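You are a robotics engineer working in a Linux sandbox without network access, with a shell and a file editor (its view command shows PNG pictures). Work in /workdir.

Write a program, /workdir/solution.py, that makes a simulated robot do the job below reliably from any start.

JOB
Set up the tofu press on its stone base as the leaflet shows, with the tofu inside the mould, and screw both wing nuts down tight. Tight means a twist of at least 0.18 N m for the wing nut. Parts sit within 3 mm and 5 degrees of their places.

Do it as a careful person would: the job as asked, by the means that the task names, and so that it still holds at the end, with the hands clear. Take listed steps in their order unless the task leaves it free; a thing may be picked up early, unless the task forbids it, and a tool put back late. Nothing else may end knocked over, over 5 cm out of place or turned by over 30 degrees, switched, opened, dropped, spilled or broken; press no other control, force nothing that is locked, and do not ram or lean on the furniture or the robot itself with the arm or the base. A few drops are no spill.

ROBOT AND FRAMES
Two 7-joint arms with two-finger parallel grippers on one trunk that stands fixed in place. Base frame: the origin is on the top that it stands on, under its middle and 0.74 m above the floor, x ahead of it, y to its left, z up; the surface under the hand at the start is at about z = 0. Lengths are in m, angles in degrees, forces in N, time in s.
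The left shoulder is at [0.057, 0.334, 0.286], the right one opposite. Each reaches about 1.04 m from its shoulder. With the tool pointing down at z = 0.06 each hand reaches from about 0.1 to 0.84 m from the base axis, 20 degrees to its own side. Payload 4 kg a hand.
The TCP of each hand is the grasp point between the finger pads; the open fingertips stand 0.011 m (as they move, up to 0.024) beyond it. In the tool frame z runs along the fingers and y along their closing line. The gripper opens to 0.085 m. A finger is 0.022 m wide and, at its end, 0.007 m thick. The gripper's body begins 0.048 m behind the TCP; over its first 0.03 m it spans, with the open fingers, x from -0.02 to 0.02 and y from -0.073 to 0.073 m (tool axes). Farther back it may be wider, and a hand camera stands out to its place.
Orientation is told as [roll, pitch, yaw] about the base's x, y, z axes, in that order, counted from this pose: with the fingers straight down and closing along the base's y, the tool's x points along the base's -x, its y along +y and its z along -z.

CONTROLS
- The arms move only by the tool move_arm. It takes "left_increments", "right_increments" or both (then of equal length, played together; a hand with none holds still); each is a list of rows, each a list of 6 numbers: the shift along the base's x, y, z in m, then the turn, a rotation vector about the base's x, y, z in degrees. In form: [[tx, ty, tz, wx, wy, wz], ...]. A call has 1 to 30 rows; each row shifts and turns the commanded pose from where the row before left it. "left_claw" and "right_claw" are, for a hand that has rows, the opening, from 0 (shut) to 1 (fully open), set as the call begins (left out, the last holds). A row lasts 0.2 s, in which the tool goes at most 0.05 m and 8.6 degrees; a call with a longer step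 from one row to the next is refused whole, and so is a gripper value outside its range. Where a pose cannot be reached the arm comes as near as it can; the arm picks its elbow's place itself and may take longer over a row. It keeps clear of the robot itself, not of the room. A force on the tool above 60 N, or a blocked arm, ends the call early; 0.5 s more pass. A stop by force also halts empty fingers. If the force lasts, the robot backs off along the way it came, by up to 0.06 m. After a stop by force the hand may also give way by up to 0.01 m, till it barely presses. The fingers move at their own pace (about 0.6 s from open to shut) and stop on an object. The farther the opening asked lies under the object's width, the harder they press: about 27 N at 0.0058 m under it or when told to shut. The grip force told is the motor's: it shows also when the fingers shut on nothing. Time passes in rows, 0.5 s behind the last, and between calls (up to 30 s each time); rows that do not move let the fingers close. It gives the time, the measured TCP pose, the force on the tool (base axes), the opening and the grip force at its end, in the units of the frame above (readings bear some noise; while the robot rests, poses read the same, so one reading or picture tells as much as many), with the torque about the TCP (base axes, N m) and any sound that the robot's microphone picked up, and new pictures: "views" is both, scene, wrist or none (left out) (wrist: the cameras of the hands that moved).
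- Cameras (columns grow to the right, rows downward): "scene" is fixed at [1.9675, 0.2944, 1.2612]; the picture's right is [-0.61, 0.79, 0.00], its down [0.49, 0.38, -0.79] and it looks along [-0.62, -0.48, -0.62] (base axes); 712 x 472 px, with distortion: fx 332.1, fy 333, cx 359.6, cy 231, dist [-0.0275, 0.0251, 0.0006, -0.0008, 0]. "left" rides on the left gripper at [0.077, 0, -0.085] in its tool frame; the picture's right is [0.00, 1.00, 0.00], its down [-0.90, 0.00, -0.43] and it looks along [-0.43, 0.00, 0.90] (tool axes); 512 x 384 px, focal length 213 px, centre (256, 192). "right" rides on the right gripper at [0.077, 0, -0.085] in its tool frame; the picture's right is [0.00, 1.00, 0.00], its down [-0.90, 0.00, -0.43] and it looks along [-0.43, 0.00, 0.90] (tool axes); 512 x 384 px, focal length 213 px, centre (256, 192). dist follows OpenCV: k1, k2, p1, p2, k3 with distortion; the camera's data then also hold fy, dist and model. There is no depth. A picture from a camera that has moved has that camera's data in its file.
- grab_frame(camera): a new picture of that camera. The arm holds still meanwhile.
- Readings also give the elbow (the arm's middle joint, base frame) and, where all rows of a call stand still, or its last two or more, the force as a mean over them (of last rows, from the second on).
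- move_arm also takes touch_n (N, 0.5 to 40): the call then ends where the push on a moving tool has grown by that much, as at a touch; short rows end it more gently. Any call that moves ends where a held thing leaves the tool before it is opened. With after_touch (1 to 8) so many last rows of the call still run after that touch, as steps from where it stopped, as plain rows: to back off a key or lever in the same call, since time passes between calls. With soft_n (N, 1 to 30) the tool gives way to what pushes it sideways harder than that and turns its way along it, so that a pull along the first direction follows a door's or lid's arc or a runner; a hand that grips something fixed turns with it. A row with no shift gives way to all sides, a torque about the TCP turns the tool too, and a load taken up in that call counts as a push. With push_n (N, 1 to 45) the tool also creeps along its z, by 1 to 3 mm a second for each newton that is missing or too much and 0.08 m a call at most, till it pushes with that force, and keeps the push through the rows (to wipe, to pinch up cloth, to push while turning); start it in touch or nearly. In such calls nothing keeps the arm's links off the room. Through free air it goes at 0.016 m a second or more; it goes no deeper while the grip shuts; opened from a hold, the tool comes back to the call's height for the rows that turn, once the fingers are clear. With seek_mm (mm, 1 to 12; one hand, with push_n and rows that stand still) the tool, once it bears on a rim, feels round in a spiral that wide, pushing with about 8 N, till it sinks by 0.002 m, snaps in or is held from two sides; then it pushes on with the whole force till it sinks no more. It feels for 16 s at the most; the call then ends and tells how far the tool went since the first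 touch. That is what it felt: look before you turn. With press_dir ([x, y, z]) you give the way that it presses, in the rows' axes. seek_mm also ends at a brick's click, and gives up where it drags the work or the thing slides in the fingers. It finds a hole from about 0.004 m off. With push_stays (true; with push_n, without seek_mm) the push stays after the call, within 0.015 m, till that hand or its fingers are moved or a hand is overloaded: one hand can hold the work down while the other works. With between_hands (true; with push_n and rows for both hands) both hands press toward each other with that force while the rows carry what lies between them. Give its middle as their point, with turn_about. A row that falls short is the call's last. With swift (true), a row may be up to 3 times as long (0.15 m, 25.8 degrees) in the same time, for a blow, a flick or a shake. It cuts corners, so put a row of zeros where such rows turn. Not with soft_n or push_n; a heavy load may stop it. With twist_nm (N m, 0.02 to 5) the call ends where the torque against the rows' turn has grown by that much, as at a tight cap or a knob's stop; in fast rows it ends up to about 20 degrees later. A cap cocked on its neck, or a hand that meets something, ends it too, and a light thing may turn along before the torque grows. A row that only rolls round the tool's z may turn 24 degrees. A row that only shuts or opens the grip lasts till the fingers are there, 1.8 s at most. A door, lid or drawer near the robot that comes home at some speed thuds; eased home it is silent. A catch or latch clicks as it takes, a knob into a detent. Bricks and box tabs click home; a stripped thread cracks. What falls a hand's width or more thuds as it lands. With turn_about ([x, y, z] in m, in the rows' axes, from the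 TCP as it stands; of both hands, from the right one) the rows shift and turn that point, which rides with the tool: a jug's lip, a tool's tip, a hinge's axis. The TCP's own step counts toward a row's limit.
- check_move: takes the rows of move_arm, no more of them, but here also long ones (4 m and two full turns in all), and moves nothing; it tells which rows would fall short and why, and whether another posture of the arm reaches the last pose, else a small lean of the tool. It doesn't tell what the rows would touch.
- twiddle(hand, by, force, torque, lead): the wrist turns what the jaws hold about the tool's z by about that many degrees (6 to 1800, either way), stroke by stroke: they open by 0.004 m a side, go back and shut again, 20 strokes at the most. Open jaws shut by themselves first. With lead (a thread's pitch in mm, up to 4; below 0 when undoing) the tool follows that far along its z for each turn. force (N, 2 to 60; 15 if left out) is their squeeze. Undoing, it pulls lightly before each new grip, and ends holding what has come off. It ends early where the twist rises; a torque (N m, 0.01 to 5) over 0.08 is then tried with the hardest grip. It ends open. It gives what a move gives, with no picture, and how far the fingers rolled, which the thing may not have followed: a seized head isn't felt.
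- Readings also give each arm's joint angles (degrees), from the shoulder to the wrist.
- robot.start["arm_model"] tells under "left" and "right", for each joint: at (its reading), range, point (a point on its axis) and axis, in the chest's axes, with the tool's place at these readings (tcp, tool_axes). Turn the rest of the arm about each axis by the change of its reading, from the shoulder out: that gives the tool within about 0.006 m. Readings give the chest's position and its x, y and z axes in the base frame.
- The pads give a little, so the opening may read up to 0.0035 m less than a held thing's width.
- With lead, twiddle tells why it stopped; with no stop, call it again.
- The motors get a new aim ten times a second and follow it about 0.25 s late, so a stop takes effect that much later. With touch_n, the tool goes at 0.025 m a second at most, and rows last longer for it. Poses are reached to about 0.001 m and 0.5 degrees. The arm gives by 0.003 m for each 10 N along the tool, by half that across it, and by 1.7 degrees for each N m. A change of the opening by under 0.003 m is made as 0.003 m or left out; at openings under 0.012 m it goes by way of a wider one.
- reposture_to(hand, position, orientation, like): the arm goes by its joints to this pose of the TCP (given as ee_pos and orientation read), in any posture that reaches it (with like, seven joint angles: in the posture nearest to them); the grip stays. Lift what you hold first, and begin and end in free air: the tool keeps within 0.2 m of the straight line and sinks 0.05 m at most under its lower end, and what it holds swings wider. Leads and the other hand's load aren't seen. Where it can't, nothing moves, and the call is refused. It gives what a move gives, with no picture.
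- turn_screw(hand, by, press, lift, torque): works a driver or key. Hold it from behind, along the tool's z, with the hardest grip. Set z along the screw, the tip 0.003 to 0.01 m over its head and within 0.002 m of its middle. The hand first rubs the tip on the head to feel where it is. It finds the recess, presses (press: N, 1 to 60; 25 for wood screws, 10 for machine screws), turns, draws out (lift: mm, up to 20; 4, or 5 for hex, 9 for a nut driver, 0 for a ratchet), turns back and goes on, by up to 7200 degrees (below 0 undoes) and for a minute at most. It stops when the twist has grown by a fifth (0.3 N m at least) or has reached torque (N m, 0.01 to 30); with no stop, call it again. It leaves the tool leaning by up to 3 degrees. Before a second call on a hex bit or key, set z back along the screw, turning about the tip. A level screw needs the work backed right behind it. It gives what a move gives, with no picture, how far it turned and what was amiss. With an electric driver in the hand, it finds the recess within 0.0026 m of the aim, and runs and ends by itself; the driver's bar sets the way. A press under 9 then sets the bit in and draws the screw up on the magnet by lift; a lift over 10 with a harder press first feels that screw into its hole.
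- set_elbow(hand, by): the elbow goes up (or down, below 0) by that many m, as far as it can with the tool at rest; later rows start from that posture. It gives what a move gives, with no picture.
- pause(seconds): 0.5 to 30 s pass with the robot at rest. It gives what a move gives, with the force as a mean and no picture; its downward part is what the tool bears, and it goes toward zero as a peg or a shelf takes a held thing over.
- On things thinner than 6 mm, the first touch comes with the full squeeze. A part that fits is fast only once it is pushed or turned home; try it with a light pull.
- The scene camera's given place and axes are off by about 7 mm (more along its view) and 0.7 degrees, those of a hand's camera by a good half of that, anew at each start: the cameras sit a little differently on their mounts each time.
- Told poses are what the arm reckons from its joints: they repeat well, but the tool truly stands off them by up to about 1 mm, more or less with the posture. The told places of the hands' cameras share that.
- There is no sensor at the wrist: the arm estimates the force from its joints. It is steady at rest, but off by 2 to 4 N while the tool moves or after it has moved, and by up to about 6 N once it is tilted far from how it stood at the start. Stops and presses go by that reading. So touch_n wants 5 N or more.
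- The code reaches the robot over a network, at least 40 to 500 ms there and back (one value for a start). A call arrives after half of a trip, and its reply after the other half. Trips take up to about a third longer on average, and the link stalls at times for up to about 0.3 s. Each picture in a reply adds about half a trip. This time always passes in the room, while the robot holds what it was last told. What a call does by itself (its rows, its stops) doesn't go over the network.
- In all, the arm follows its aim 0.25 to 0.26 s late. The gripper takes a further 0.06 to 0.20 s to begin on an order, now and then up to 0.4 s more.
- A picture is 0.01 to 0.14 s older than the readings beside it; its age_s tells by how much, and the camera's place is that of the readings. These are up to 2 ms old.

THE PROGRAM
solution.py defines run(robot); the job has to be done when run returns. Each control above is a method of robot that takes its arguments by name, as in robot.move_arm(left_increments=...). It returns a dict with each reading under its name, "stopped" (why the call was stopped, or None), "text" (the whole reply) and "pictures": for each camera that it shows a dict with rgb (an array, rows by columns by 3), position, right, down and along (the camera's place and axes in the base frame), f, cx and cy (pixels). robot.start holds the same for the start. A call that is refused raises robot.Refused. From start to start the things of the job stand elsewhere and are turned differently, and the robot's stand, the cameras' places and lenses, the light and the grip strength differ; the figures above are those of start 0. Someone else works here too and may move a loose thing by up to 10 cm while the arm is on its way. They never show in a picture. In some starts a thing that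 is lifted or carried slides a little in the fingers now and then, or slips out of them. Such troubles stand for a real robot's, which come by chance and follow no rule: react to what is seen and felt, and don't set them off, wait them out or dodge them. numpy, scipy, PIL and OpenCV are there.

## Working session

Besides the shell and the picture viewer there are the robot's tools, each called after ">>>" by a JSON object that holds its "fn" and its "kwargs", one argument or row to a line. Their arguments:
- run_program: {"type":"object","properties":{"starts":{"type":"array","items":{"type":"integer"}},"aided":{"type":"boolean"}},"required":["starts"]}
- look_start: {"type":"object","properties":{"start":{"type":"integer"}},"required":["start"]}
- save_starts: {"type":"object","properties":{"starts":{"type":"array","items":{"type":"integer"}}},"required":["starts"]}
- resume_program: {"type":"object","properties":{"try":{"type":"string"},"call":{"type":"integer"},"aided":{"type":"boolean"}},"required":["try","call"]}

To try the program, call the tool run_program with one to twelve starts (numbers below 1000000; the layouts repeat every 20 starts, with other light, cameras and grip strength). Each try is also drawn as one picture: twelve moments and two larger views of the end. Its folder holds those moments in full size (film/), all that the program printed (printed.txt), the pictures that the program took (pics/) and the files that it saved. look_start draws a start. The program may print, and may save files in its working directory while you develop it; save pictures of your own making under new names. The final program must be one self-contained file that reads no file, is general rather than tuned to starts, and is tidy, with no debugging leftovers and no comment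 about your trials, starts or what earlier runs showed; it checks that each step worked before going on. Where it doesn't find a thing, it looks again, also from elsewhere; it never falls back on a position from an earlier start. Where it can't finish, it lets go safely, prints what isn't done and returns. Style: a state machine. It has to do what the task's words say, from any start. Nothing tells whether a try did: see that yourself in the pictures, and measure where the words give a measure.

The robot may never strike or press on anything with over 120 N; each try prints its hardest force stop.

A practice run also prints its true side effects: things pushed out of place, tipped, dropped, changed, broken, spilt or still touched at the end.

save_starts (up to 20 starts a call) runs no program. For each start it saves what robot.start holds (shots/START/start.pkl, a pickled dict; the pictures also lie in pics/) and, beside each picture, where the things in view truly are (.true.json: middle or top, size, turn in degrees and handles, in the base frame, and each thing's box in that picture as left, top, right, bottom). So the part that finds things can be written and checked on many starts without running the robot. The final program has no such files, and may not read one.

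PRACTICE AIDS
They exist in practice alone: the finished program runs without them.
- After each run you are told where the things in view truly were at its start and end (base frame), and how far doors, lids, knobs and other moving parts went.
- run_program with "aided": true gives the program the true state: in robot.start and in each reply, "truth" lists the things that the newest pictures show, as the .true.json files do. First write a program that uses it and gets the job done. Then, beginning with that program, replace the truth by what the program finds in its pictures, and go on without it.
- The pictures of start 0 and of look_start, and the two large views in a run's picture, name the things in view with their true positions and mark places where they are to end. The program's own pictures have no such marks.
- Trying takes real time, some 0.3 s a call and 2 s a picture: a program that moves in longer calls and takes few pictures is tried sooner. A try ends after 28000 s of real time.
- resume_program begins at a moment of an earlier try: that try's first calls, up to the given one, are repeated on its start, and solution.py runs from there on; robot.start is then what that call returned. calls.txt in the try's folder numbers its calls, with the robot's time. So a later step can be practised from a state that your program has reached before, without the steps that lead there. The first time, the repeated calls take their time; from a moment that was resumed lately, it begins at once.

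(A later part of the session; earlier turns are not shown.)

```bash
cd /workdir && sed -n 1,420p solution.py
```

```text
from collections import namedtuple
from contextlib import suppress
from copy import copy
from functools import cache
from itertools import chain, islice, permutations, product

import cv2
import numpy as np
from scipy.ndimage import maximum_filter
from scipy.spatial import ConvexHull, cKDTree
from scipy.spatial.transform import Rotation

MM = 0.001
X, Y, Z = np.eye(3)


# ---------------------------------------------------------------- rigid poses

def pose(position=(0, 0, 0), rotation=None):
    T = np.eye(4)
    T[:3, 3] = position
    if rotation is not None:
        T[:3, :3] = rotation
    return T


def turn(axis, degrees):
    return Rotation.from_rotvec(np.asarray(axis, float) * degrees, degrees=True).as_matrix()


def flat_pose(x, y, z, yaw=0.0):
    return pose((x, y, z), turn(Z, yaw))


def inverse(T):
    return np.linalg.inv(T)


def apply(T, points):
    return np.asarray(points, float) @ T[:3, :3].T + T[:3, 3]


def shifted(T, shift):
    return pose(T[:3, 3] + shift, T[:3, :3])


def twisted(T, twist):
    """T moved by a shift and a rotation vector (radians) about its own origin, both in the outer axes."""
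    return pose(T[:3, 3] + twist[:3], Rotation.from_rotvec(twist[3:]).as_matrix() @ T[:3, :3])


def twist_between(A, B):
    return np.r_[B[:3, 3] - A[:3, 3], Rotation.from_matrix(B[:3, :3] @ A[:3, :3].T).as_rotvec()]


def gap(A, B):
    """Distance in metres and angle in degrees between two poses."""
    twist = twist_between(A, B)
    return np.linalg.norm(twist[:3]), np.degrees(np.linalg.norm(twist[3:]))


def heading(vector):
    return np.degrees(np.arctan2(vector[1], vector[0]))


def wrap(degrees, period=360.0):
    return (degrees + period / 2) % period - period / 2


def unit(vector):
    return vector / np.linalg.norm(vector, axis=-1, keepdims=True)


# ---------------------------------------------------------------- solid models (sizes in mm)

class Solid:
    """A convex piece: its corners, bounding planes and edges with their two face normals."""

    def __init__(self, corners):
        self.corners = np.array(corners, float) * MM
        hull = ConvexHull(self.corners)
        _, first = np.unique(hull.equations.round(6), axis=0, return_index=True)
        self.planes = hull.equations[first]
        self.centre = self.corners.mean(0)
        self.radius = np.linalg.norm(self.corners - self.centre, axis=1).max()
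        self.edges = []
        for face, neighbours in enumerate(hull.neighbors):
            for other in neighbours[neighbours > face]:
                a, b = hull.equations[face, :3], hull.equations[other, :3]
                if a @ b < 0.99999:
                    ends = np.intersect1d(hull.simplices[face], hull.simplices[other])
                    self.edges.append((*self.corners[ends], a, b))

    def depth(self, points):
        """How far points lie inside (below 0 outside)."""
        return -(points @ self.planes[:, :3].T + self.planes[:, 3]).max(1)

    def blocks(self, eye, points, margin):
        """Whether the solid, grown by margin, cuts the lines of sight from eye to points."""
        outside = self.planes[:, :3] @ eye + self.planes[:, 3] - margin
        rate = (points - eye) @ self.planes[:, :3].T
        rate[np.abs(rate) < 1e-12] = 1e-12
        crossing = -outside / rate
        enter = np.where(rate < 0, crossing, 0).max(1)
        leave = np.where(rate > 0, crossing, 1).min(1)
        return np.maximum(enter, 0) < np.minimum(leave, 1)


def box(xs, ys, zs):
    return Solid([(x, y, z) for x in xs for y in ys for z in zs])


def span(size, middle=0.0):
    return middle - size / 2, middle + size / 2


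def circle(diameter, x=0.0, y=0.0, sides=24):
    angles = np.arange(sides) * 2 * np.pi / sides
    return np.c_[x + diameter / 2 * np.cos(angles), y + diameter / 2 * np.sin(angles)]


def cylinder(diameter, zs, x=0.0, y=0.0):
    return Solid([(*point, z) for point in circle(diameter, x, y) for z in zs])


def plate(outline, ys):
    return Solid([(x, y, z) for x, z in outline for y in ys])


class Shape:
    """A union of solids, with points along its real edges (or an outline's). Holes are (diameter, x, z, facing)."""

    def __init__(self, solids, holes=(), spacing=3.0, outline=None):
        self.solids = solids
        self.corners = np.vstack([solid.corners for solid in solids])
        self.centre = (self.corners.min(0) + self.corners.max(0)) / 2
        self.radius = np.linalg.norm(self.corners - self.centre, axis=1).max()
        self.core = np.vstack([solid.centre + share * (solid.corners[::1 + len(solid.corners) // 16] - solid.centre)
                               for solid in solids for share in (0.4, 0.7)])
        edges = outline.edges if outline else [edge for solid in solids for edge in solid.edges]
        samples = self._sample(edges, spacing)
        samples = samples[self._is_crease(samples)]
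        rims = []
        for diameter, x, z, facing in holes:
            ring = np.c_[circle(diameter, x, sides=16), np.full(16, z)] * MM
            rims += [(a, b, Z * facing, np.zeros(3)) for a, b in zip(ring, np.roll(ring, 1, 0))]
        if rims:
            samples = np.vstack([samples, self._sample(rims, spacing)])
        self.points, self.tangents, self.face_a, self.face_b = np.hsplit(samples, 4)
        self.rounded = (self.face_a * self.face_b).sum(1) > 0.95

    @staticmethod
    def _sample(edges, spacing):
        rows = []
        for start, end, face_a, face_b in edges:
            count = max(1, round(np.linalg.norm(end - start) / (spacing * MM)))
            for share in (np.arange(count) + 0.5) / count:
                rows.append(np.r_[start + share * (end - start), unit(end - start), face_a, face_b])
        return np.array(rows)

    def _is_crease(self, samples):
        """False where the union is flat across the edge of one of its pieces, or buries it."""
        points, tangents, face_a, _ = np.hsplit(samples, 4)
        across = np.cross(tangents, face_a)
        filled = sum(self.depth(points + 0.05 * MM * (np.cos(angle) * face_a + np.sin(angle) * across)) > 0
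                     for angle in np.radians(np.arange(2.5, 360, 5)))
        return (filled != 36) & (filled < 70)

    def depth(self, points):
        return np.max([solid.depth(points) for solid in self.solids], axis=0)


def blocked(solids, eye, points, margin):
    """Whether any of the solids, but for one that the eye is in, hides the points from the eye."""
    hidden = np.zeros(len(points), bool)
    rays = points - eye
    lengths = (rays * rays).sum(1)
    for solid in solids:
        to_centre = solid.centre - eye
        share = np.clip(rays @ to_centre / lengths, 0, 1)
        miss = to_centre @ to_centre - 2 * share * (rays @ to_centre) + share ** 2 * lengths
        near = np.flatnonzero((miss < (solid.radius + 2 * abs(margin)) ** 2) & ~hidden)
        if len(near) and solid.depth(eye[None])[0] < 0:
            hidden[near] = solid.blocks(eye, points[near], margin)
    return hidden


# ---------------------------------------------------------------- the things of the job
# Each model has its origin under its middle, x along its length and z up as it is used.

SIGNS = (-1, 1)
STUD_X, STUD_TOP, SHOULDER, BAR_TOP = 104, 153, 121, 135
RECESS_FLOOR, PLATE_TOP, SLAT_TOP = 22, 8, 16
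TRAY_FLOOR, TRAY_RIM = 5, 13
NUT_SPAN, NUT_ROLL, NUT_PITCH = 43.8, 18, 122
WING = [(7, 3), (14.5, 5.8), (21.8, 13.5), (21.6, 19.5), (19, 23), (12.5, 22), (7, 12.5)]


def model_base():
    solids = [box(span(250), span(150), (0, RECESS_FLOOR))]
    for end in SIGNS:
        solids += [box((85.5 * end, 125 * end), span(150), (RECESS_FLOOR, 28)),
                   cylinder(20, (28, 29.5), STUD_X * end),
                   cylinder(14, (28, SHOULDER), STUD_X * end),
                   cylinder(8, (SHOULDER, STUD_TOP), STUD_X * end)]
        solids += [box((8.5 * end, 85.5 * end), (57.5 * side, 75 * side), (RECESS_FLOOR, 28)) for side in SIGNS]
    return Shape(solids, spacing=4)


def model_drain():
    solids = [box(span(168), span(112), (0, PLATE_TOP))]
    solids += [box(span(79), (40 * side, 53.7 * side), (PLATE_TOP, 28)) for side in SIGNS]
    solids += [box((75.2 * end, 83 * end), span(84), (PLATE_TOP, 20)) for end in SIGNS]
    solids += [box(span(11, 14.5 * slat), span(56), (PLATE_TOP, SLAT_TOP)) for slat in range(-3, 4)]
    return Shape(solids, spacing=4)


def model_lapped_board(length, slot, whole, slotted):
    """A mould board: whole and slotted are the heights of its plain and its slotted half."""
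    solids = [box(span(length), span(10), whole), box(span(2 * slot[0]), span(10), slotted)]
    return Shape(solids + [box((slot[1] * end, length / 2 * end), span(10), slotted) for end in SIGNS])


@cache
def model_tofu(width=52):
    return Shape([box(span(93.4), span(width - 0.6), (0, 35.5))])


def model_nut():
    hub = Solid([(*point, z) for diameter, z in ((17.6, 0), (15.5, 13)) for point in circle(diameter)])
    wings = [plate([(x * side, z) for x, z in WING], span(3)) for side in SIGNS]
    return Shape([hub] + wings, holes=[(8.4, 0, 13, 1), (8.4, 0, 0, -1)], spacing=1.5)


def model_tray():
    solids = [box(span(260), span(320), (0, TRAY_FLOOR))]
    for side in SIGNS:
        solids += [box((122 * side, 130 * side), span(320), (TRAY_FLOOR, TRAY_RIM)),
                   box(span(244), (152 * side, 160 * side), (TRAY_FLOOR, TRAY_RIM))]
    return Shape(solids, spacing=6, outline=box(span(260), span(320), (0, TRAY_RIM)))


def model_leaflet():
    profile = ((-97, 0), (-91, 0), (58, 265), (52, 265))
    return Shape([Solid([(x, y, z) for x in span(420) for y, z in profile])], spacing=8)


MODELS = {
    "base": model_base,
    "drain board": model_drain,
    "tofu": model_tofu,
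    "long board": lambda: model_lapped_board(148, (49.2, 60.8), (0, 30), (30, 60)),
    "short board": lambda: model_lapped_board(106, (28.3, 39.7), (30.5, 60), (0, 30.5)),
    "pressing board": lambda: Shape([box(span(97), span(55), (0, 10)), cylinder(15, (10, 37))]),
    "block": lambda: Shape([cylinder(42, (0, 36))], holes=[(17, 0, 36, 1), (17, 0, 0, -1)]),
    "crossbar": lambda: Shape([box(span(236), span(28), (0, 14))],
                              holes=[(9.2, STUD_X * end, z, up) for end in SIGNS for z, up in ((14, 1), (0, -1))]),
    "wing nut": model_nut,
    "tray": model_tray,
    "leaflet": model_leaflet,
    "rack": lambda: Shape([box(span(64), span(28), (0, 12))], spacing=6),
    "trestle": lambda: Shape([box(span(12), span(48), (0, 8))], spacing=6),
    "surroundings": lambda: Shape([box(span(900), span(400), (0, 80))], spacing=30),
}


@cache
def model(kind):
    return MODELS[kind]()


class Thing:
    def __init__(self, kind, place=None, shape=None):
        self.kind = kind
        self.shape = shape or model(kind)
        self.pose = place
        self.failed_grips = []

    @property
    def centre(self):
        return apply(self.pose, self.shape.centre)

    def untried(self, grips):
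        return [grip for grip in grips if all(grip is not failed for failed in self.failed_grips)]


# ---------------------------------------------------------------- the hand, in its tool frame

FULL_OPENING = 85
TOOL_DOWN = np.diag([-1.0, 1.0, -1.0])
CAMERA_TILT = 25.47
CAMERA = pose((0.077, 0, -0.085), turn(Y, -CAMERA_TILT) @ turn(Z, 90))


def finger_reach(opening):
    """How far the fingertips stand beyond the TCP (mm): they swing forward on their links as they close."""
    return np.sqrt(57.5 ** 2 - (opening / 2 - 5.5) ** 2) - 33


@cache
def hand_model(opening):
    """Camera, wrist, palm, links and fingers at an opening in whole mm."""
    tip, half = finger_reach(opening), opening / 2
    swing = (tip - 11) / 13.5
    profiles = [(22, [(half, tip), (half + 7, tip), (half + 7, tip - 38), (half, tip - 38)]),
                (14, [(half + 4, tip - 3), (half + 11, tip - 6), (half + 14, tip - 40), (half + 4, tip - 40)]),
                (39, [(half + 2, tip - 41), (half + 9, tip - 38), (half + 14, tip - 44), (20, -82), (8, -78)]),
                (27, [(half + 8, tip - 44), (half + 30, tip - 46), (69 - 7 * swing, 24 * swing - 88), (31, -90)])]
    solids = [box((30, 105), span(56), (-135, -72)),
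              Solid([(*point, z) for point in circle(120, sides=8) for z in (-150, -370)]),
              box(span(76), span(84), (-150, -76)),
              box(span(32), span(84), (-78, -50))]
    solids += [Solid([(x, y * side, z) for x in span(width) for y, z in profile])
               for width, profile in profiles for side in SIGNS]
    return Shape(solids, spacing=6)


# ---------------------------------------------------------------- pictures and the edges in them

class View:
    """A picture from a hand's camera. error is the small twist by which the hand stood off its told pose."""

    def __init__(self, picture, arm):
        self.arm = arm
        self.hand_shape = hand_model(round(arm.opening))
        self.image = cv2.GaussianBlur(np.float32(picture["rgb"]) / 110, (0, 0), 0.6)
        self.focal = picture["f"]
        self.middle = np.array([picture["cx"], picture["cy"]]) - 0.5
        axes = Rotation.from_matrix(np.c_[picture["right"], picture["down"], picture["along"]]).as_matrix()
        self.told = pose(picture["position"], axes) @ inverse(CAMERA)
        self.error = np.zeros(6)

    @property
    def hand(self):
        return twisted(self.told, self.error)

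    @property
    def camera(self):
        return self.hand @ self.arm.mount

    def project(self, points):
        local = apply(inverse(self.camera), points)
        local[:, 2] = np.maximum(local[:, 2], MM)
        return local[:, :2] / local[:, 2:] * self.focal + self.middle, local

    def sample(self, pixels, interpolation=cv2.INTER_LINEAR):
        flat = np.float32(pixels).reshape(len(pixels), -1, 2)
        colours = cv2.remap(self.image, flat, None, interpolation, borderMode=cv2.BORDER_REPLICATE)
        return colours.reshape(*pixels.shape[:-1], 3)

    def in_sight(self, points, others):
        """Which points lie in the picture, hidden neither by the hand nor by the other things."""
        pixels, local = self.project(points)
        height, width = self.image.shape[:2]
        seen = (local[:, 2] > 0.02) & (pixels > 3).all(1) & (pixels < (width - 4, height - 4)).all(1)
        eye = self.camera[:3, 3]
        covers = [(self.hand_shape.solids[2:], self.hand, self.arm.outline_margin)]
        for solids, place, margin in covers + [(other.shape.solids, other.pose, -0.3 * MM) for other in others]:
            back = inverse(place)
            seen[seen] = ~blocked(solids, apply(back, eye), apply(back, points[seen]), margin)
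        return seen

    def brass(self):
        """A copy of the view that shows nothing but how much each pixel looks like brass."""
        view = copy(self)
        red, green, blue = cv2.split(np.log(np.float32(self.image / self.arm.grey) + 0.05))
        view.image = cv2.merge([np.clip(brassiness(red - green, green - blue), 0.1, 0.4)] * 3)
        return view

    def masked(self, things=(), floor=0.0):
        """The picture with a fourth layer: 0 where the hand shows, or what stands up above floor; 1 elsewhere."""
        mask = np.pad(np.ones(np.array(self.image.shape[:2]) - 2, np.float32), 1)
        pieces = [apply(self.hand, solid.corners) for solid in self.hand_shape.solids[2:]]
        pieces += [apply(thing.pose, solid.corners) for thing in things for solid in thing.shape.solids]
        for corners in pieces:
            pixels, local = self.project(corners)
            if local[:, 2].max() > 0.02 and corners[:, 2].max() > floor + 14 * MM:
                cv2.fillConvexPoly(mask, cv2.convexHull(np.int32(pixels.clip(-9000, 9000))), 0)
        return np.dstack([np.sqrt(self.image + 0.05), cv2.erode(mask, np.ones((4, 4)))])

    def facing_edges(self, shape, place):
        """Indices of the model's edge points that face the camera and that it does not hide itself."""
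        eye = apply(inverse(place), self.camera[:3, 3])
        a, b = (((eye - shape.points) * face).sum(1) > 0 for face in (shape.face_a, shape.face_b))
        facing = np.flatnonzero(np.where(shape.rounded, a != b, a | b))
        return facing[~blocked(shape.solids, eye, shape.points[facing], -0.1 * MM)]

    def visible_edges(self, thing, scene):
        facing = self.facing_edges(thing.shape, thing.pose)
        others = [other for other in scene if other is not thing]
        return facing[self.in_sight(apply(thing.pose, thing.shape.points[facing]), others)]

    def track(self, thing, chosen, reach):
        """Looks for the picture's edge up to reach pixels to either side of the chosen model points."""
        points = apply(thing.pose, thing.shape.points[chosen])
        pixels, local = self.project(points)
        along = unit(self.project(points + 0.1 * MM * thing.shape.tangents[chosen] @ thing.pose[:3, :3].T)[0] - pixels)
        across = along[:, ::-1] * (-1, 1)
        steps = np.arange(-reach - 1, reach + 1.01, 0.5)
        grid = (pixels[:, None, None] + steps[:, None, None] * across[:, None, None]
                + np.arange(-1.5, 2)[:, None] * along[:, None, None])
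        patch = self.sample(grid, cv2.INTER_CUBIC)
        profile = patch.mean(2)
        slope = np.linalg.norm(profile[:, 2:] - profile[:, :-2], axis=2)
        before, here, after = slope[:, :-2], slope[:, 1:-1], slope[:, 2:]
        steps = steps[2:-2]
        lengthwise = np.linalg.norm(patch[:, 2:-2, -1] - patch[:, 2:-2, 0], axis=2) / 3
        strength = (here > before) * (here >= after) * np.maximum(here - 1.5 * lengthwise, 0)
        merit = np.sqrt(strength) * np.exp(-(steps / reach) ** 2)
        best = np.arange(len(points)), merit.argmax(1)
        bend = np.minimum(before[best] - 2 * here[best] + after[best], -1e-6)
        offset = steps[best[1]] + np.clip((before[best] - after[best]) / bend, -1, 1) / 4
        gradient = np.c_[across, -(across * local[:, :2]).sum(1) / local[:, 2]] * self.focal / local[:, 2:]
        return Edges(points, pixels, along, offset, strength[best], gradient @ self.camera[:3, :3].T)


Edges = namedtuple("Edges", "points pixels along offset strength gradient")


def crowded(tracks):
```

```bash
cd /workdir && sed -n 420,850p solution.py
```

```text
def crowded(tracks):
    """Per track, the edge points that have a parallel neighbour too near to be told apart from it."""
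    pixels, along = np.vstack([edges.pixels for edges in tracks]), np.vstack([edges.along for edges in tracks])
    a, b = cKDTree(pixels).query_pairs(4.5, output_type="ndarray").T
    apart = np.abs(((pixels[b] - pixels[a]) * along[a, ::-1] * (-1, 1)).sum(1))
    close = (np.abs((along[a] * along[b]).sum(1)) > 0.95) & (apart > 0.5) & (apart < 2.6)
    marked = np.zeros(len(pixels), bool)
    marked[a[close]] = marked[b[close]] = True
    return np.split(marked, np.cumsum([len(edges.pixels) for edges in tracks])[:-1])


def support(views, thing, scene):
    """The share of a thing's visible edges that the pictures bear out. It is low if little of it can be seen."""
    hits, facing = [], 0
    for view in views:
        facing += len(view.facing_edges(thing.shape, thing.pose))
        chosen = view.visible_edges(thing, scene)
        if len(chosen):
            edges = view.track(thing, chosen, 3)
            hits += list(np.clip(edges.strength / 0.08, 0, 1) * np.exp(-edges.offset ** 4))
    return sum(hits) / max(len(hits), 0.5 * facing / len(views), 1)


def brassiness(redness, yellowness):
    return yellowness - 1.5 * redness


def tint(views, thing, scene):
    """A thing's redness, yellowness and brightness at points all over it, against the grey of the stone."""
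    colours = [np.zeros((0, 3))]
    for view in views:
        points = apply(thing.pose, thing.shape.core)
        points = points[view.in_sight(points, [other for other in scene if other is not thing])]
        if len(points):
            colours.append(view.sample(view.project(points)[0]) / view.arm.grey)
    red, green, blue = np.vstack(colours).T + 0.01
    return np.log(red / green), np.log(green / blue), green


# ---------------------------------------------------------------- fitting models to edges

# How far (mm, degrees) a view may stand off its told pose in a fit. A rigid view stays as it is.
RIGID, FIRM, LOOSE = (0.01, 0.001), (0.3, 0.03), (2.5, 0.5)


class Body:
    """Things that move as one in a fit. The first is expected at a pose, give or take mm and degrees in axes."""

    def __init__(self, things, mm, degrees, expected=None, axes=np.eye(3)):
        self.things = things
        self.expected = things[0].pose if expected is None else expected
        self.stiffness = stiffness(mm, degrees, axes)

    def move(self, twist):
        origin = pose(self.things[0].pose[:3, 3])
        change = twisted(origin, twist) @ inverse(origin)
        for thing in self.things:
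            thing.pose = change @ thing.pose


def stiffness(mm, degrees, axes=np.eye(3)):
    spread = np.r_[np.ones(3) * mm * MM, np.radians(np.ones(3) * degrees)]
    turned = np.kron(np.eye(2), axes)
    return turned @ np.diag(spread ** -2) @ turned.T


def fit(views, bodies, scene, reaches=(4, 3, 3, 2, 2), view_play=FIRM, calibrate=None):
    """Moves the bodies, the views' errors and, to calibrate it, an arm's camera mount till models and edges agree."""
    unknowns = [*bodies, *views, calibrate]
    slot = {id(unknown): np.arange(6) + 6 * number for number, unknown in enumerate(unknowns)}
    members = [(body, thing) for body in bodies for thing in body.things]
    for round_, reach in enumerate(reaches):
        if round_ in (0, len(reaches) // 2):
            chosen = {(view, thing): view.visible_edges(thing, scene) for view in views for _, thing in members}
        normal, pull = np.zeros((6 * len(unknowns),) * 2), np.zeros(6 * len(unknowns))

        def hold(unknown, spring, stretch):
            normal[np.ix_(slot[id(unknown)], slot[id(unknown)])] += spring
            pull[slot[id(unknown)]] += spring @ stretch

        for view, play in zip(views, np.broadcast_to(view_play, (len(views), 2))):
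            shown = [(body, thing) for body, thing in members if len(chosen[view, thing])]
            tracks = [view.track(thing, chosen[view, thing], reach) for _, thing in shown]
            for (body, _), edges, unclear in zip(shown, tracks, crowded(tracks) if tracks else []):
                weight = (np.minimum(edges.strength / 0.25, 1) ** 2 * np.where(unclear, 0.1, 1)
                          / (1 + (edges.offset / (0.35 * reach)) ** 2) ** 2)
                about = [np.c_[edges.gradient, np.cross(edges.points - origin[:3, 3], edges.gradient)]
                         for origin in (body.things[0].pose, view.hand, view.camera)]
                to_hand = np.kron(np.eye(2), view.hand[:3, :3]) * (view.arm is calibrate)
                jacobian = np.c_[about[0], -about[1], -about[2] @ to_hand]
                columns = np.r_[slot[id(body)], slot[id(view)], slot[id(calibrate)]]
                normal[np.ix_(columns, columns)] += jacobian.T @ (jacobian * weight[:, None])
                pull[columns] += jacobian.T @ (weight * edges.offset)
            hold(view, stiffness(*play), -view.error * (tuple(play) != RIGID))
        for body in bodies:
            hold(body, body.stiffness, twist_between(body.things[0].pose, body.expected))
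        hold(calibrate, stiffness(5, 0.5), twist_between(calibrate.mount if calibrate else CAMERA, CAMERA))
        step = np.linalg.solve(normal, pull)
        for body in bodies:
            body.move(step[slot[id(body)]])
        for view in views:
            view.error = view.error + step[slot[id(view)]]
        if calibrate:
            calibrate.mount = twisted(calibrate.mount, step[slot[id(calibrate)]])


# ---------------------------------------------------------------- searching pictures for a thing

def edge_directions(picture, blur=0.7):
    """Two maps of a picture's edges, by their doubled angles. The picture's fourth layer masks them."""
    dx, dy = (cv2.Sobel(picture, cv2.CV_32F, *order)[..., :3] / 8 for order in ((1, 0), (0, 1)))
    doubled = np.array([(dy * dy - dx * dx).sum(2), -2 * (dx * dy).sum(2)])
    size = np.hypot(*doubled) + 1e-9
    doubled *= picture[..., 3] / (np.sqrt(size) * (np.sqrt(size) + 0.06))
    return [cv2.GaussianBlur(layer, (0, 0), blur) - 0.7 * cv2.GaussianBlur(layer, (0, 0), 3) for layer in doubled]


class Plan:
    """A view redrawn from above on level planes around a spot, as maps of its edges."""

    def __init__(self, view, spot, half_cells, cell, image):
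        self.view, self.spot, self.half_cells, self.cell, self.image = view, spot, half_cells, cell, image
        self.maps = {}

    def picture(self, height):
        to_camera = inverse(self.view.camera)
        corner = np.r_[self.spot - self.half_cells * self.cell, height]
        lens = np.array([[self.view.focal, 0, self.view.middle[0]], [0, self.view.focal, self.view.middle[1]], Z])
        homography = lens @ np.c_[to_camera[:3, :2] * self.cell, apply(to_camera, corner)]
        return cv2.warpPerspective(self.image, homography, (2 * self.half_cells + 1,) * 2,
                                   flags=cv2.INTER_LINEAR | cv2.WARP_INVERSE_MAP, borderMode=cv2.BORDER_REPLICATE)

    def edges(self, height):
        if height not in self.maps:
            self.maps[height] = edge_directions(self.picture(height))
        return self.maps[height]


def search(views, shape, poses, reach, count=1, known=()):
    """Slides each of the poses by up to reach along x and y. Returns the count that fit the views' edges best."""
    spot = poses[0][:2, 3]
    finest = min(np.linalg.norm(view.camera[:3, 3] - poses[0][:3, 3]) / view.focal for view in views)
    cell = max(0.8 * finest, shape.radius / 55)
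    slide = int(reach / cell)
    margin = int((2.2 * shape.radius + 0.02) / cell) if shape.radius < 0.05 else int(1.4 * shape.radius / cell)
    floor = max(apply(place, shape.corners)[:, 2].min() for place in poses)
    plans = [Plan(view, spot, slide + margin, cell, view.masked(known, floor)) for view in views]
    best = np.full((2 * slide + 1,) * 2, -np.inf, np.float32)
    which = np.zeros(best.shape, int)
    for number, place in enumerate(poses):
        score = sum(slide_score(plan, shape, place, slide) for plan in plans)
        which[score > best] = number
        best = np.maximum(best, score)
    found = []
    for _ in range(count):
        row, column = np.unravel_index(best.argmax(), best.shape)
        found.append(shifted(poses[which[row, column]], np.array([column - slide, row - slide, 0]) * cell))
        cv2.circle(best, (int(column), int(row)), int(0.016 / cell), -1e6, -1)
    return found


def slide_score(plan, shape, place, slide):
    """How well the model's edges lie on the plan's edges, for each shift of up to slide cells."""
    eye = plan.view.camera[:3, 3]
    facing = plan.view.facing_edges(shape, place)
    facing = facing[np.abs(shape.tangents[facing] @ place[2, :3]) < 0.98]
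    facing = facing[np.linspace(0, len(facing) - 1, min(len(facing), 120)).astype(int)]
    rays = apply(place, shape.points[facing]) - eye
    tangents = shape.tangents[facing] @ place[:3, :3].T
    angles = 2 * np.arctan2(*(tangents - rays * (tangents[:, 2] / rays[:, 2])[:, None])[:, 1::-1].T)
    layer = np.clip(plan.cell * (eye[2] - place[2, 3]) / (slide * plan.cell + MM), 4 * MM, 0.05)
    heights = np.round((rays[:, 2] + eye[2]) / layer) * layer
    spots = eye[:2] + rays[:, :2] * ((heights - eye[2]) / rays[:, 2])[:, None]
    corners = np.round((spots - plan.spot) / plan.cell).astype(int) + plan.half_cells - slide
    size = 2 * slide + 1
    score = np.zeros((size, size), np.float32)
    for (column, row), height, angle in zip(corners, heights, angles):
        if 0 <= min(column, row) and max(column, row) <= 2 * (plan.half_cells - slide):
            for layer_map, share in zip(plan.edges(round(height, 4)), (np.cos(angle), np.sin(angle))):
                score = cv2.scaleAdd(layer_map[row:row + size, column:column + size], float(share), score)
    return score / max(len(facing), 1)


def settled(views, shape, place, known):
    """A rough pose, tipped, turned and lifted in ever smaller steps to where the shape fits the views best."""
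    for share in (1, 0.5, 0.25):
        middle = pose(apply(place, shape.centre))
        poses = [twisted(middle, share * np.r_[0, 0, 12 * MM * rise, np.radians((13, 13, 4)) * tips])
                 @ inverse(middle) @ place for rise, *tips in product((0, -1, 1), repeat=4)]
        place = search(views, shape, poses, 0.02, known=known)[0]
    return place


def edge_score(view, maps, shape, place, chosen, shifts):
    """How well the chosen edge points of a shape lie on the view's edges, summed up, for each of the shifts."""
    points = apply(place, shape.points[chosen])
    ahead = apply(place, shape.points[chosen] + 0.5 * MM * shape.tangents[chosen])
    angles = 2 * np.arctan2(*(view.project(ahead)[0] - view.project(points)[0]).T[::-1])
    pixels = np.float32(view.project((shifts[:, None] + points).reshape(-1, 3))[0]).reshape(len(shifts), -1, 2)
    return sum(cv2.remap(layer, pixels, None, cv2.INTER_LINEAR) @ share
               for layer, share in zip(maps, (np.cos(angles), np.sin(angles))))


def peaks(scores, count):
    """The flat indices of the highest local maxima in an array."""
    return np.argsort(np.where(scores == maximum_filter(scores, 3), -scores, np.inf), axis=None)[:count]


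def likely_shifts(view, things, scene, rises=(0,), count=1):
    """The shifts of a few mm, level or with one of the rises, that bring the things' edges best onto the view's."""
    steps = np.linspace(-7, 7, 21)
    shifts = np.array(list(product(steps, steps, rises))) * MM
    maps, scores = edge_directions(view.masked(), 1.0), np.zeros(len(shifts))
    for thing in things:
        chosen = view.visible_edges(thing, scene)[::2]
        for first in range(0, len(chosen), 50):
            scores += edge_score(view, maps, thing.shape, thing.pose, chosen[first:first + 50], shifts)
    scores = (scores + 1) / (1 + (shifts ** 2).sum(1) / 0.012 ** 2)
    return shifts[peaks(scores.reshape(len(steps), len(steps), -1), count)]


def align(view, things, scene):
    """Finds how far a view is off, by things whose places the other arm's camera has given."""
    fits = []
    for shift in likely_shifts(view, things, scene, range(-7, 8), 4):
        view.error = np.r_[-shift, 0, 0, 0]
        fit([view], [Body(things, *RIGID)], scene, (5, 4, 3, 3, 2), LOOSE)
        fits.append((sum(support([view], thing, scene) for thing in things), view.error))
    view.error = max(fits, key=lambda option: option[0])[1]


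def lies_elsewhere(view, part, scene):
    """Whether a view from the hand that has shut on a part shows it farther along the pads than it should be."""
    shifts = np.outer(np.arange(-100, 101) * MM, unit(view.hand[:3, 0] * (1, 1, 0)))
    facing = view.facing_edges(part.shape, part.pose)
    scores = edge_score(view, edge_directions(view.masked(), 1.0), part.shape, part.pose, facing, shifts)
    others, shares = [thing for thing in scene if thing is not part], []
    for shift in [np.zeros(3), *(shift for shift in shifts[peaks(scores, 4)] if np.linalg.norm(shift) > 0.014)]:
        trial = Thing(part.kind, shifted(part.pose, shift), part.shape)
        fit([view], [Body([trial], 1.5, 2)], others, (4, 3, 3, 2), RIGID)
        shares.append(support([view], trial, others))
    return max(shares) > max(shares[0] + 0.07, SEEN + 0.1)


def likely_slides(views, part, hand, scene, count=3):
    """The likeliest poses of a gripped part that may have slid along the pads and tipped about their closing line."""
    pads = hand @ pose(15 * MM * Z)
    xs, zs = np.arange(-8, 8.1), np.arange(-6, 13.1)
    shifts = np.array([(x, 0, z) for x in xs for z in zs]) * MM @ pads[:3, :3].T
    step = np.degrees(1.4 * MM / part.shape.radius)
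    tips = [pads @ pose(rotation=turn(Y, step * steps)) @ inverse(pads) for steps in range(-12, 13)]
    scores = np.zeros((len(tips), len(shifts)))
    for view in views:
        maps = edge_directions(view.masked(), 1.0)
        chosen = view.visible_edges(part, scene)
        chosen = chosen[::1 + len(chosen) // 200]
        for score, tip in zip(scores, tips if len(chosen) else []):
            score += edge_score(view, maps, part.shape, tip @ part.pose, chosen, shifts) / len(chosen)
    best = np.unravel_index(peaks(scores.reshape(len(tips), len(xs), len(zs)), count), scores.shape)
    return [pose(shifts[shift]) @ tips[tip] @ part.pose for tip, shift in zip(*best)]


def find_in_hand(views, part, hand, scene, rounds=4):
    """Fits a gripped part anew. Returns whether it has slid; any slide but a downward one needs clear proof."""
    fits = []
    for place in [part.pose] + likely_slides(views, part, hand, scene):
        part.pose = place
        fit(views, [Body([part], 1.2, (1.5, 3, 2), axes=hand[:3, :3])], scene, (3, 3, 2, 2), RIGID)
        merit = np.mean([support([view], part, scene) for view in views])
        if fits:
            trust, unslid = min(fits[0][0] / 0.55, 1) ** 2, fits[0][1]
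            slide = (apply(part.pose @ inverse(unslid), hand[:3, 3]) - hand[:3, 3]) / MM
            merit -= trust * (0.06 + 0.04 * np.clip(np.linalg.norm(slide) + 1.2 * min(slide[2], 0), 0, 4))
        fits.append((merit, part.pose))
    best = np.argmax([merit for merit, _ in fits])
    part.pose = fits[best][1]
    if best and rounds > 1:
        find_in_hand(views, part, hand, scene, rounds - 1)
    return best > 0


# ---------------------------------------------------------------- the arms

class Trouble(Exception):
    """A step did not work as it should."""


class Lost(Trouble):
    """The part has to be searched for."""


class Displaced(Trouble):
    """The press has to be searched for."""


def hand_rotation(yaw, lean=0.0):
    """Fingers down, the hand leaning away from its camera's side by lean degrees."""
    return turn(Z, yaw) @ turn(Y, lean) @ TOOL_DOWN


def split_yaw(rotation):
    """A hand's rotation as its yaw about the upright and the tilt that goes before it."""
    _, _, z, w = Rotation.from_matrix(rotation @ TOOL_DOWN).as_quat()
    yaw = np.degrees(2 * np.arctan2(z, w))
    return yaw, Rotation.from_matrix(turn(Z, -yaw) @ rotation @ TOOL_DOWN).as_rotvec()


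def rows_through(poses):
    twists = [twist_between(a, b) for a, b in zip(poses, poses[1:])]
    return [[*map(float, twist[:3]), *map(float, np.degrees(twist[3:]))] for twist in twists]


class Arm:
    UPPER_ARM, FOREARM, HAND = 0.4208, 0.3143, 0.3095
    ROWS_PER_CALL = 30

    def __init__(self, robot, name):
        self.robot, self.name = robot, name
        self.side = 1 if name == "left" else -1
        self.shoulder = np.array([0.057, 0.334 * self.side, 0.286])
        self.mount = CAMERA
        self.outline_margin = 8 * MM
        self.grey = np.ones(3)
        self.offsets = [np.zeros(3)]
        self.read(robot.start)

    def read(self, reply):
        def value(key):
            return np.array(reply[f"{self.name}_{key}"], float)
        self.told = value("ee_pos")
        rotation = Rotation.from_euler("xyz", value("orientation"), degrees=True).as_matrix() @ TOOL_DOWN
        self.pose = pose(self.told + np.median(self.offsets, axis=0), rotation)
        self.force, self.moment = value("ft_force"), value("moment")
        self.opening = float(np.clip(value("grip_width") / MM, 0, FULL_OPENING))
        self.squeeze = float(value("grasp_force"))
        swivel, *_, forearm_roll, pitch, hand_roll = value("joint angles")
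        self.is_tangled = abs(swivel) > 75 or abs(forearm_roll) > 110 or pitch < 0
        self.wrist_roll = hand_roll + forearm_roll * np.cos(np.radians(pitch))

    def look(self):
        """Takes a picture. The camera's told place is the steadier reading of where the hand is."""
        view = View(self.robot.grab_frame(camera=self.name)["pictures"][self.name], self)
        self.offsets = self.offsets[-8:] + [view.told[:3, 3] - self.told]
        self.pose = view.told
        return view

    def play(self, rows, opening=None, **options):
        """Runs rows, in as many calls as they need. Returns why they were cut short, or None."""
        if opening is not None:
            options[f"{self.name}_claw"] = float(np.clip(opening / FULL_OPENING, 0, 1))
        for first in range(0, len(rows), self.ROWS_PER_CALL):
            options[f"{self.name}_increments"] = rows[first:first + self.ROWS_PER_CALL]
            reply = self.robot.move_arm(**options)
            self.read(reply)
            if reply["stopped"]:
                return reply["stopped"]
        return None

    def set_opening(self, opening):
        self.play([[0.0] * 6], opening)

    def mean_squeeze(self):
        readings = []
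        for _ in range(3):
            self.play([[0.0] * 6])
            readings.append(self.squeeze)
        return np.mean(readings)

    def cradle(self, width):
        """Shuts lightly on something soft, a little more if need be, and tells the fingers to stay where they are."""
        self.set_opening(width - 6.4)
        self.set_opening(self.opening)
        if self.mean_squeeze() < 1.2:
            self.set_opening(self.opening - 3.1)
            self.set_opening(self.opening)

    def easy_yaw(self, place):
        """The yaw at which the wrist is in the middle of its travel: the camera faces away from the shoulder."""
        return heading(place[:3, 3] - self.shoulder) + 180 * self.side

    def wrist_strain(self, place):
        return wrap(split_yaw(place[:3, :3])[0] - self.easy_yaw(place))

    def route(self, waypoints, stride=0.035, swing=7.0, start=None):
        """Poses a row apart from here through the waypoints, turning the way round that the wrist allows."""
        poses = [self.pose if start is None else start]
        yaw, tilt = split_yaw(poses[0][:3, :3])
        about = self.easy_yaw(poses[0])
        if gap(poses[0], self.pose)[1] < 5:
            about -= self.side * self.wrist_roll
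        yaw = about + wrap(yaw - about)
        for goal in waypoints:
            origin, goal_tilt = poses[-1][:3, 3], split_yaw(goal[:3, :3])[1]
            spin = self.easy_yaw(goal) + self.wrist_strain(goal) - yaw
            if gap(poses[-1], goal)[1] < 20:
                spin = wrap(spin)
            angle = abs(spin) + np.degrees(np.linalg.norm(goal_tilt - tilt))
            count = max(1, int(np.ceil(max(np.linalg.norm(goal[:3, 3] - origin) / stride, angle / swing))))
            for share in np.arange(1, count + 1) / count:
                leaning = Rotation.from_rotvec(tilt + share * (goal_tilt - tilt)).as_matrix()
                poses.append(pose(origin + share * (goal[:3, 3] - origin),
                                  turn(Z, yaw + share * spin) @ leaning @ TOOL_DOWN))
            yaw, tilt = yaw + spin, goal_tilt
        return poses

    def slack(self, place):
        """How many degrees the joints stay short of their ends at a pose of the hand, with the elbow up."""
        axis = place[:3, 2]
        wrist = place[:3, 3] - self.HAND * axis - self.shoulder
        distance = np.linalg.norm(wrist)
        bend = (distance ** 2 - self.UPPER_ARM ** 2 - self.FOREARM ** 2) / (2 * self.UPPER_ARM * self.FOREARM)
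        if abs(bend) >= 1:
            return -90.0
        outward = wrist / distance
        along = (distance ** 2 + self.UPPER_ARM ** 2 - self.FOREARM ** 2) / (2 * distance)
        elbow = along * outward + np.sqrt(self.UPPER_ARM ** 2 - along ** 2) * unit(Z - outward * outward[2])
        forearm = unit(wrist - elbow)
        sideways = unit(forearm - axis * (forearm @ axis))
        hinges = unit(np.cross([elbow, forearm], [forearm, axis]))
        cosines = bend, hinges[0] @ hinges[1], forearm @ axis, sideways @ place[:3, 0]
        bend, flip, pitch, roll = np.degrees(np.arccos(np.clip(cosines, -1, 1)))
        return min(2 * (145 - bend), bend - 10, 120 - flip, 117 - pitch, (165 - roll) / 2)

    def can_reach(self, waypoints):
        rows = rows_through(self.route(waypoints, stride=0.4, swing=60))[:self.ROWS_PER_CALL]
        return "fall short" not in self.robot.check_move(**{f"{self.name}_increments": rows})["text"]

    def go(self, *waypoints, opening=None, stride=0.035, swing=7.0):
        """Moves through free air, and checks that the hand got there. It makes up once for what is missing."""
        stopped = self.play(rows_through(self.route(waypoints, stride, swing)), opening)
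        if ("left the tool" in stopped and len(waypoints) == 1) if stopped else not self.is_at(waypoints[-1]):
```

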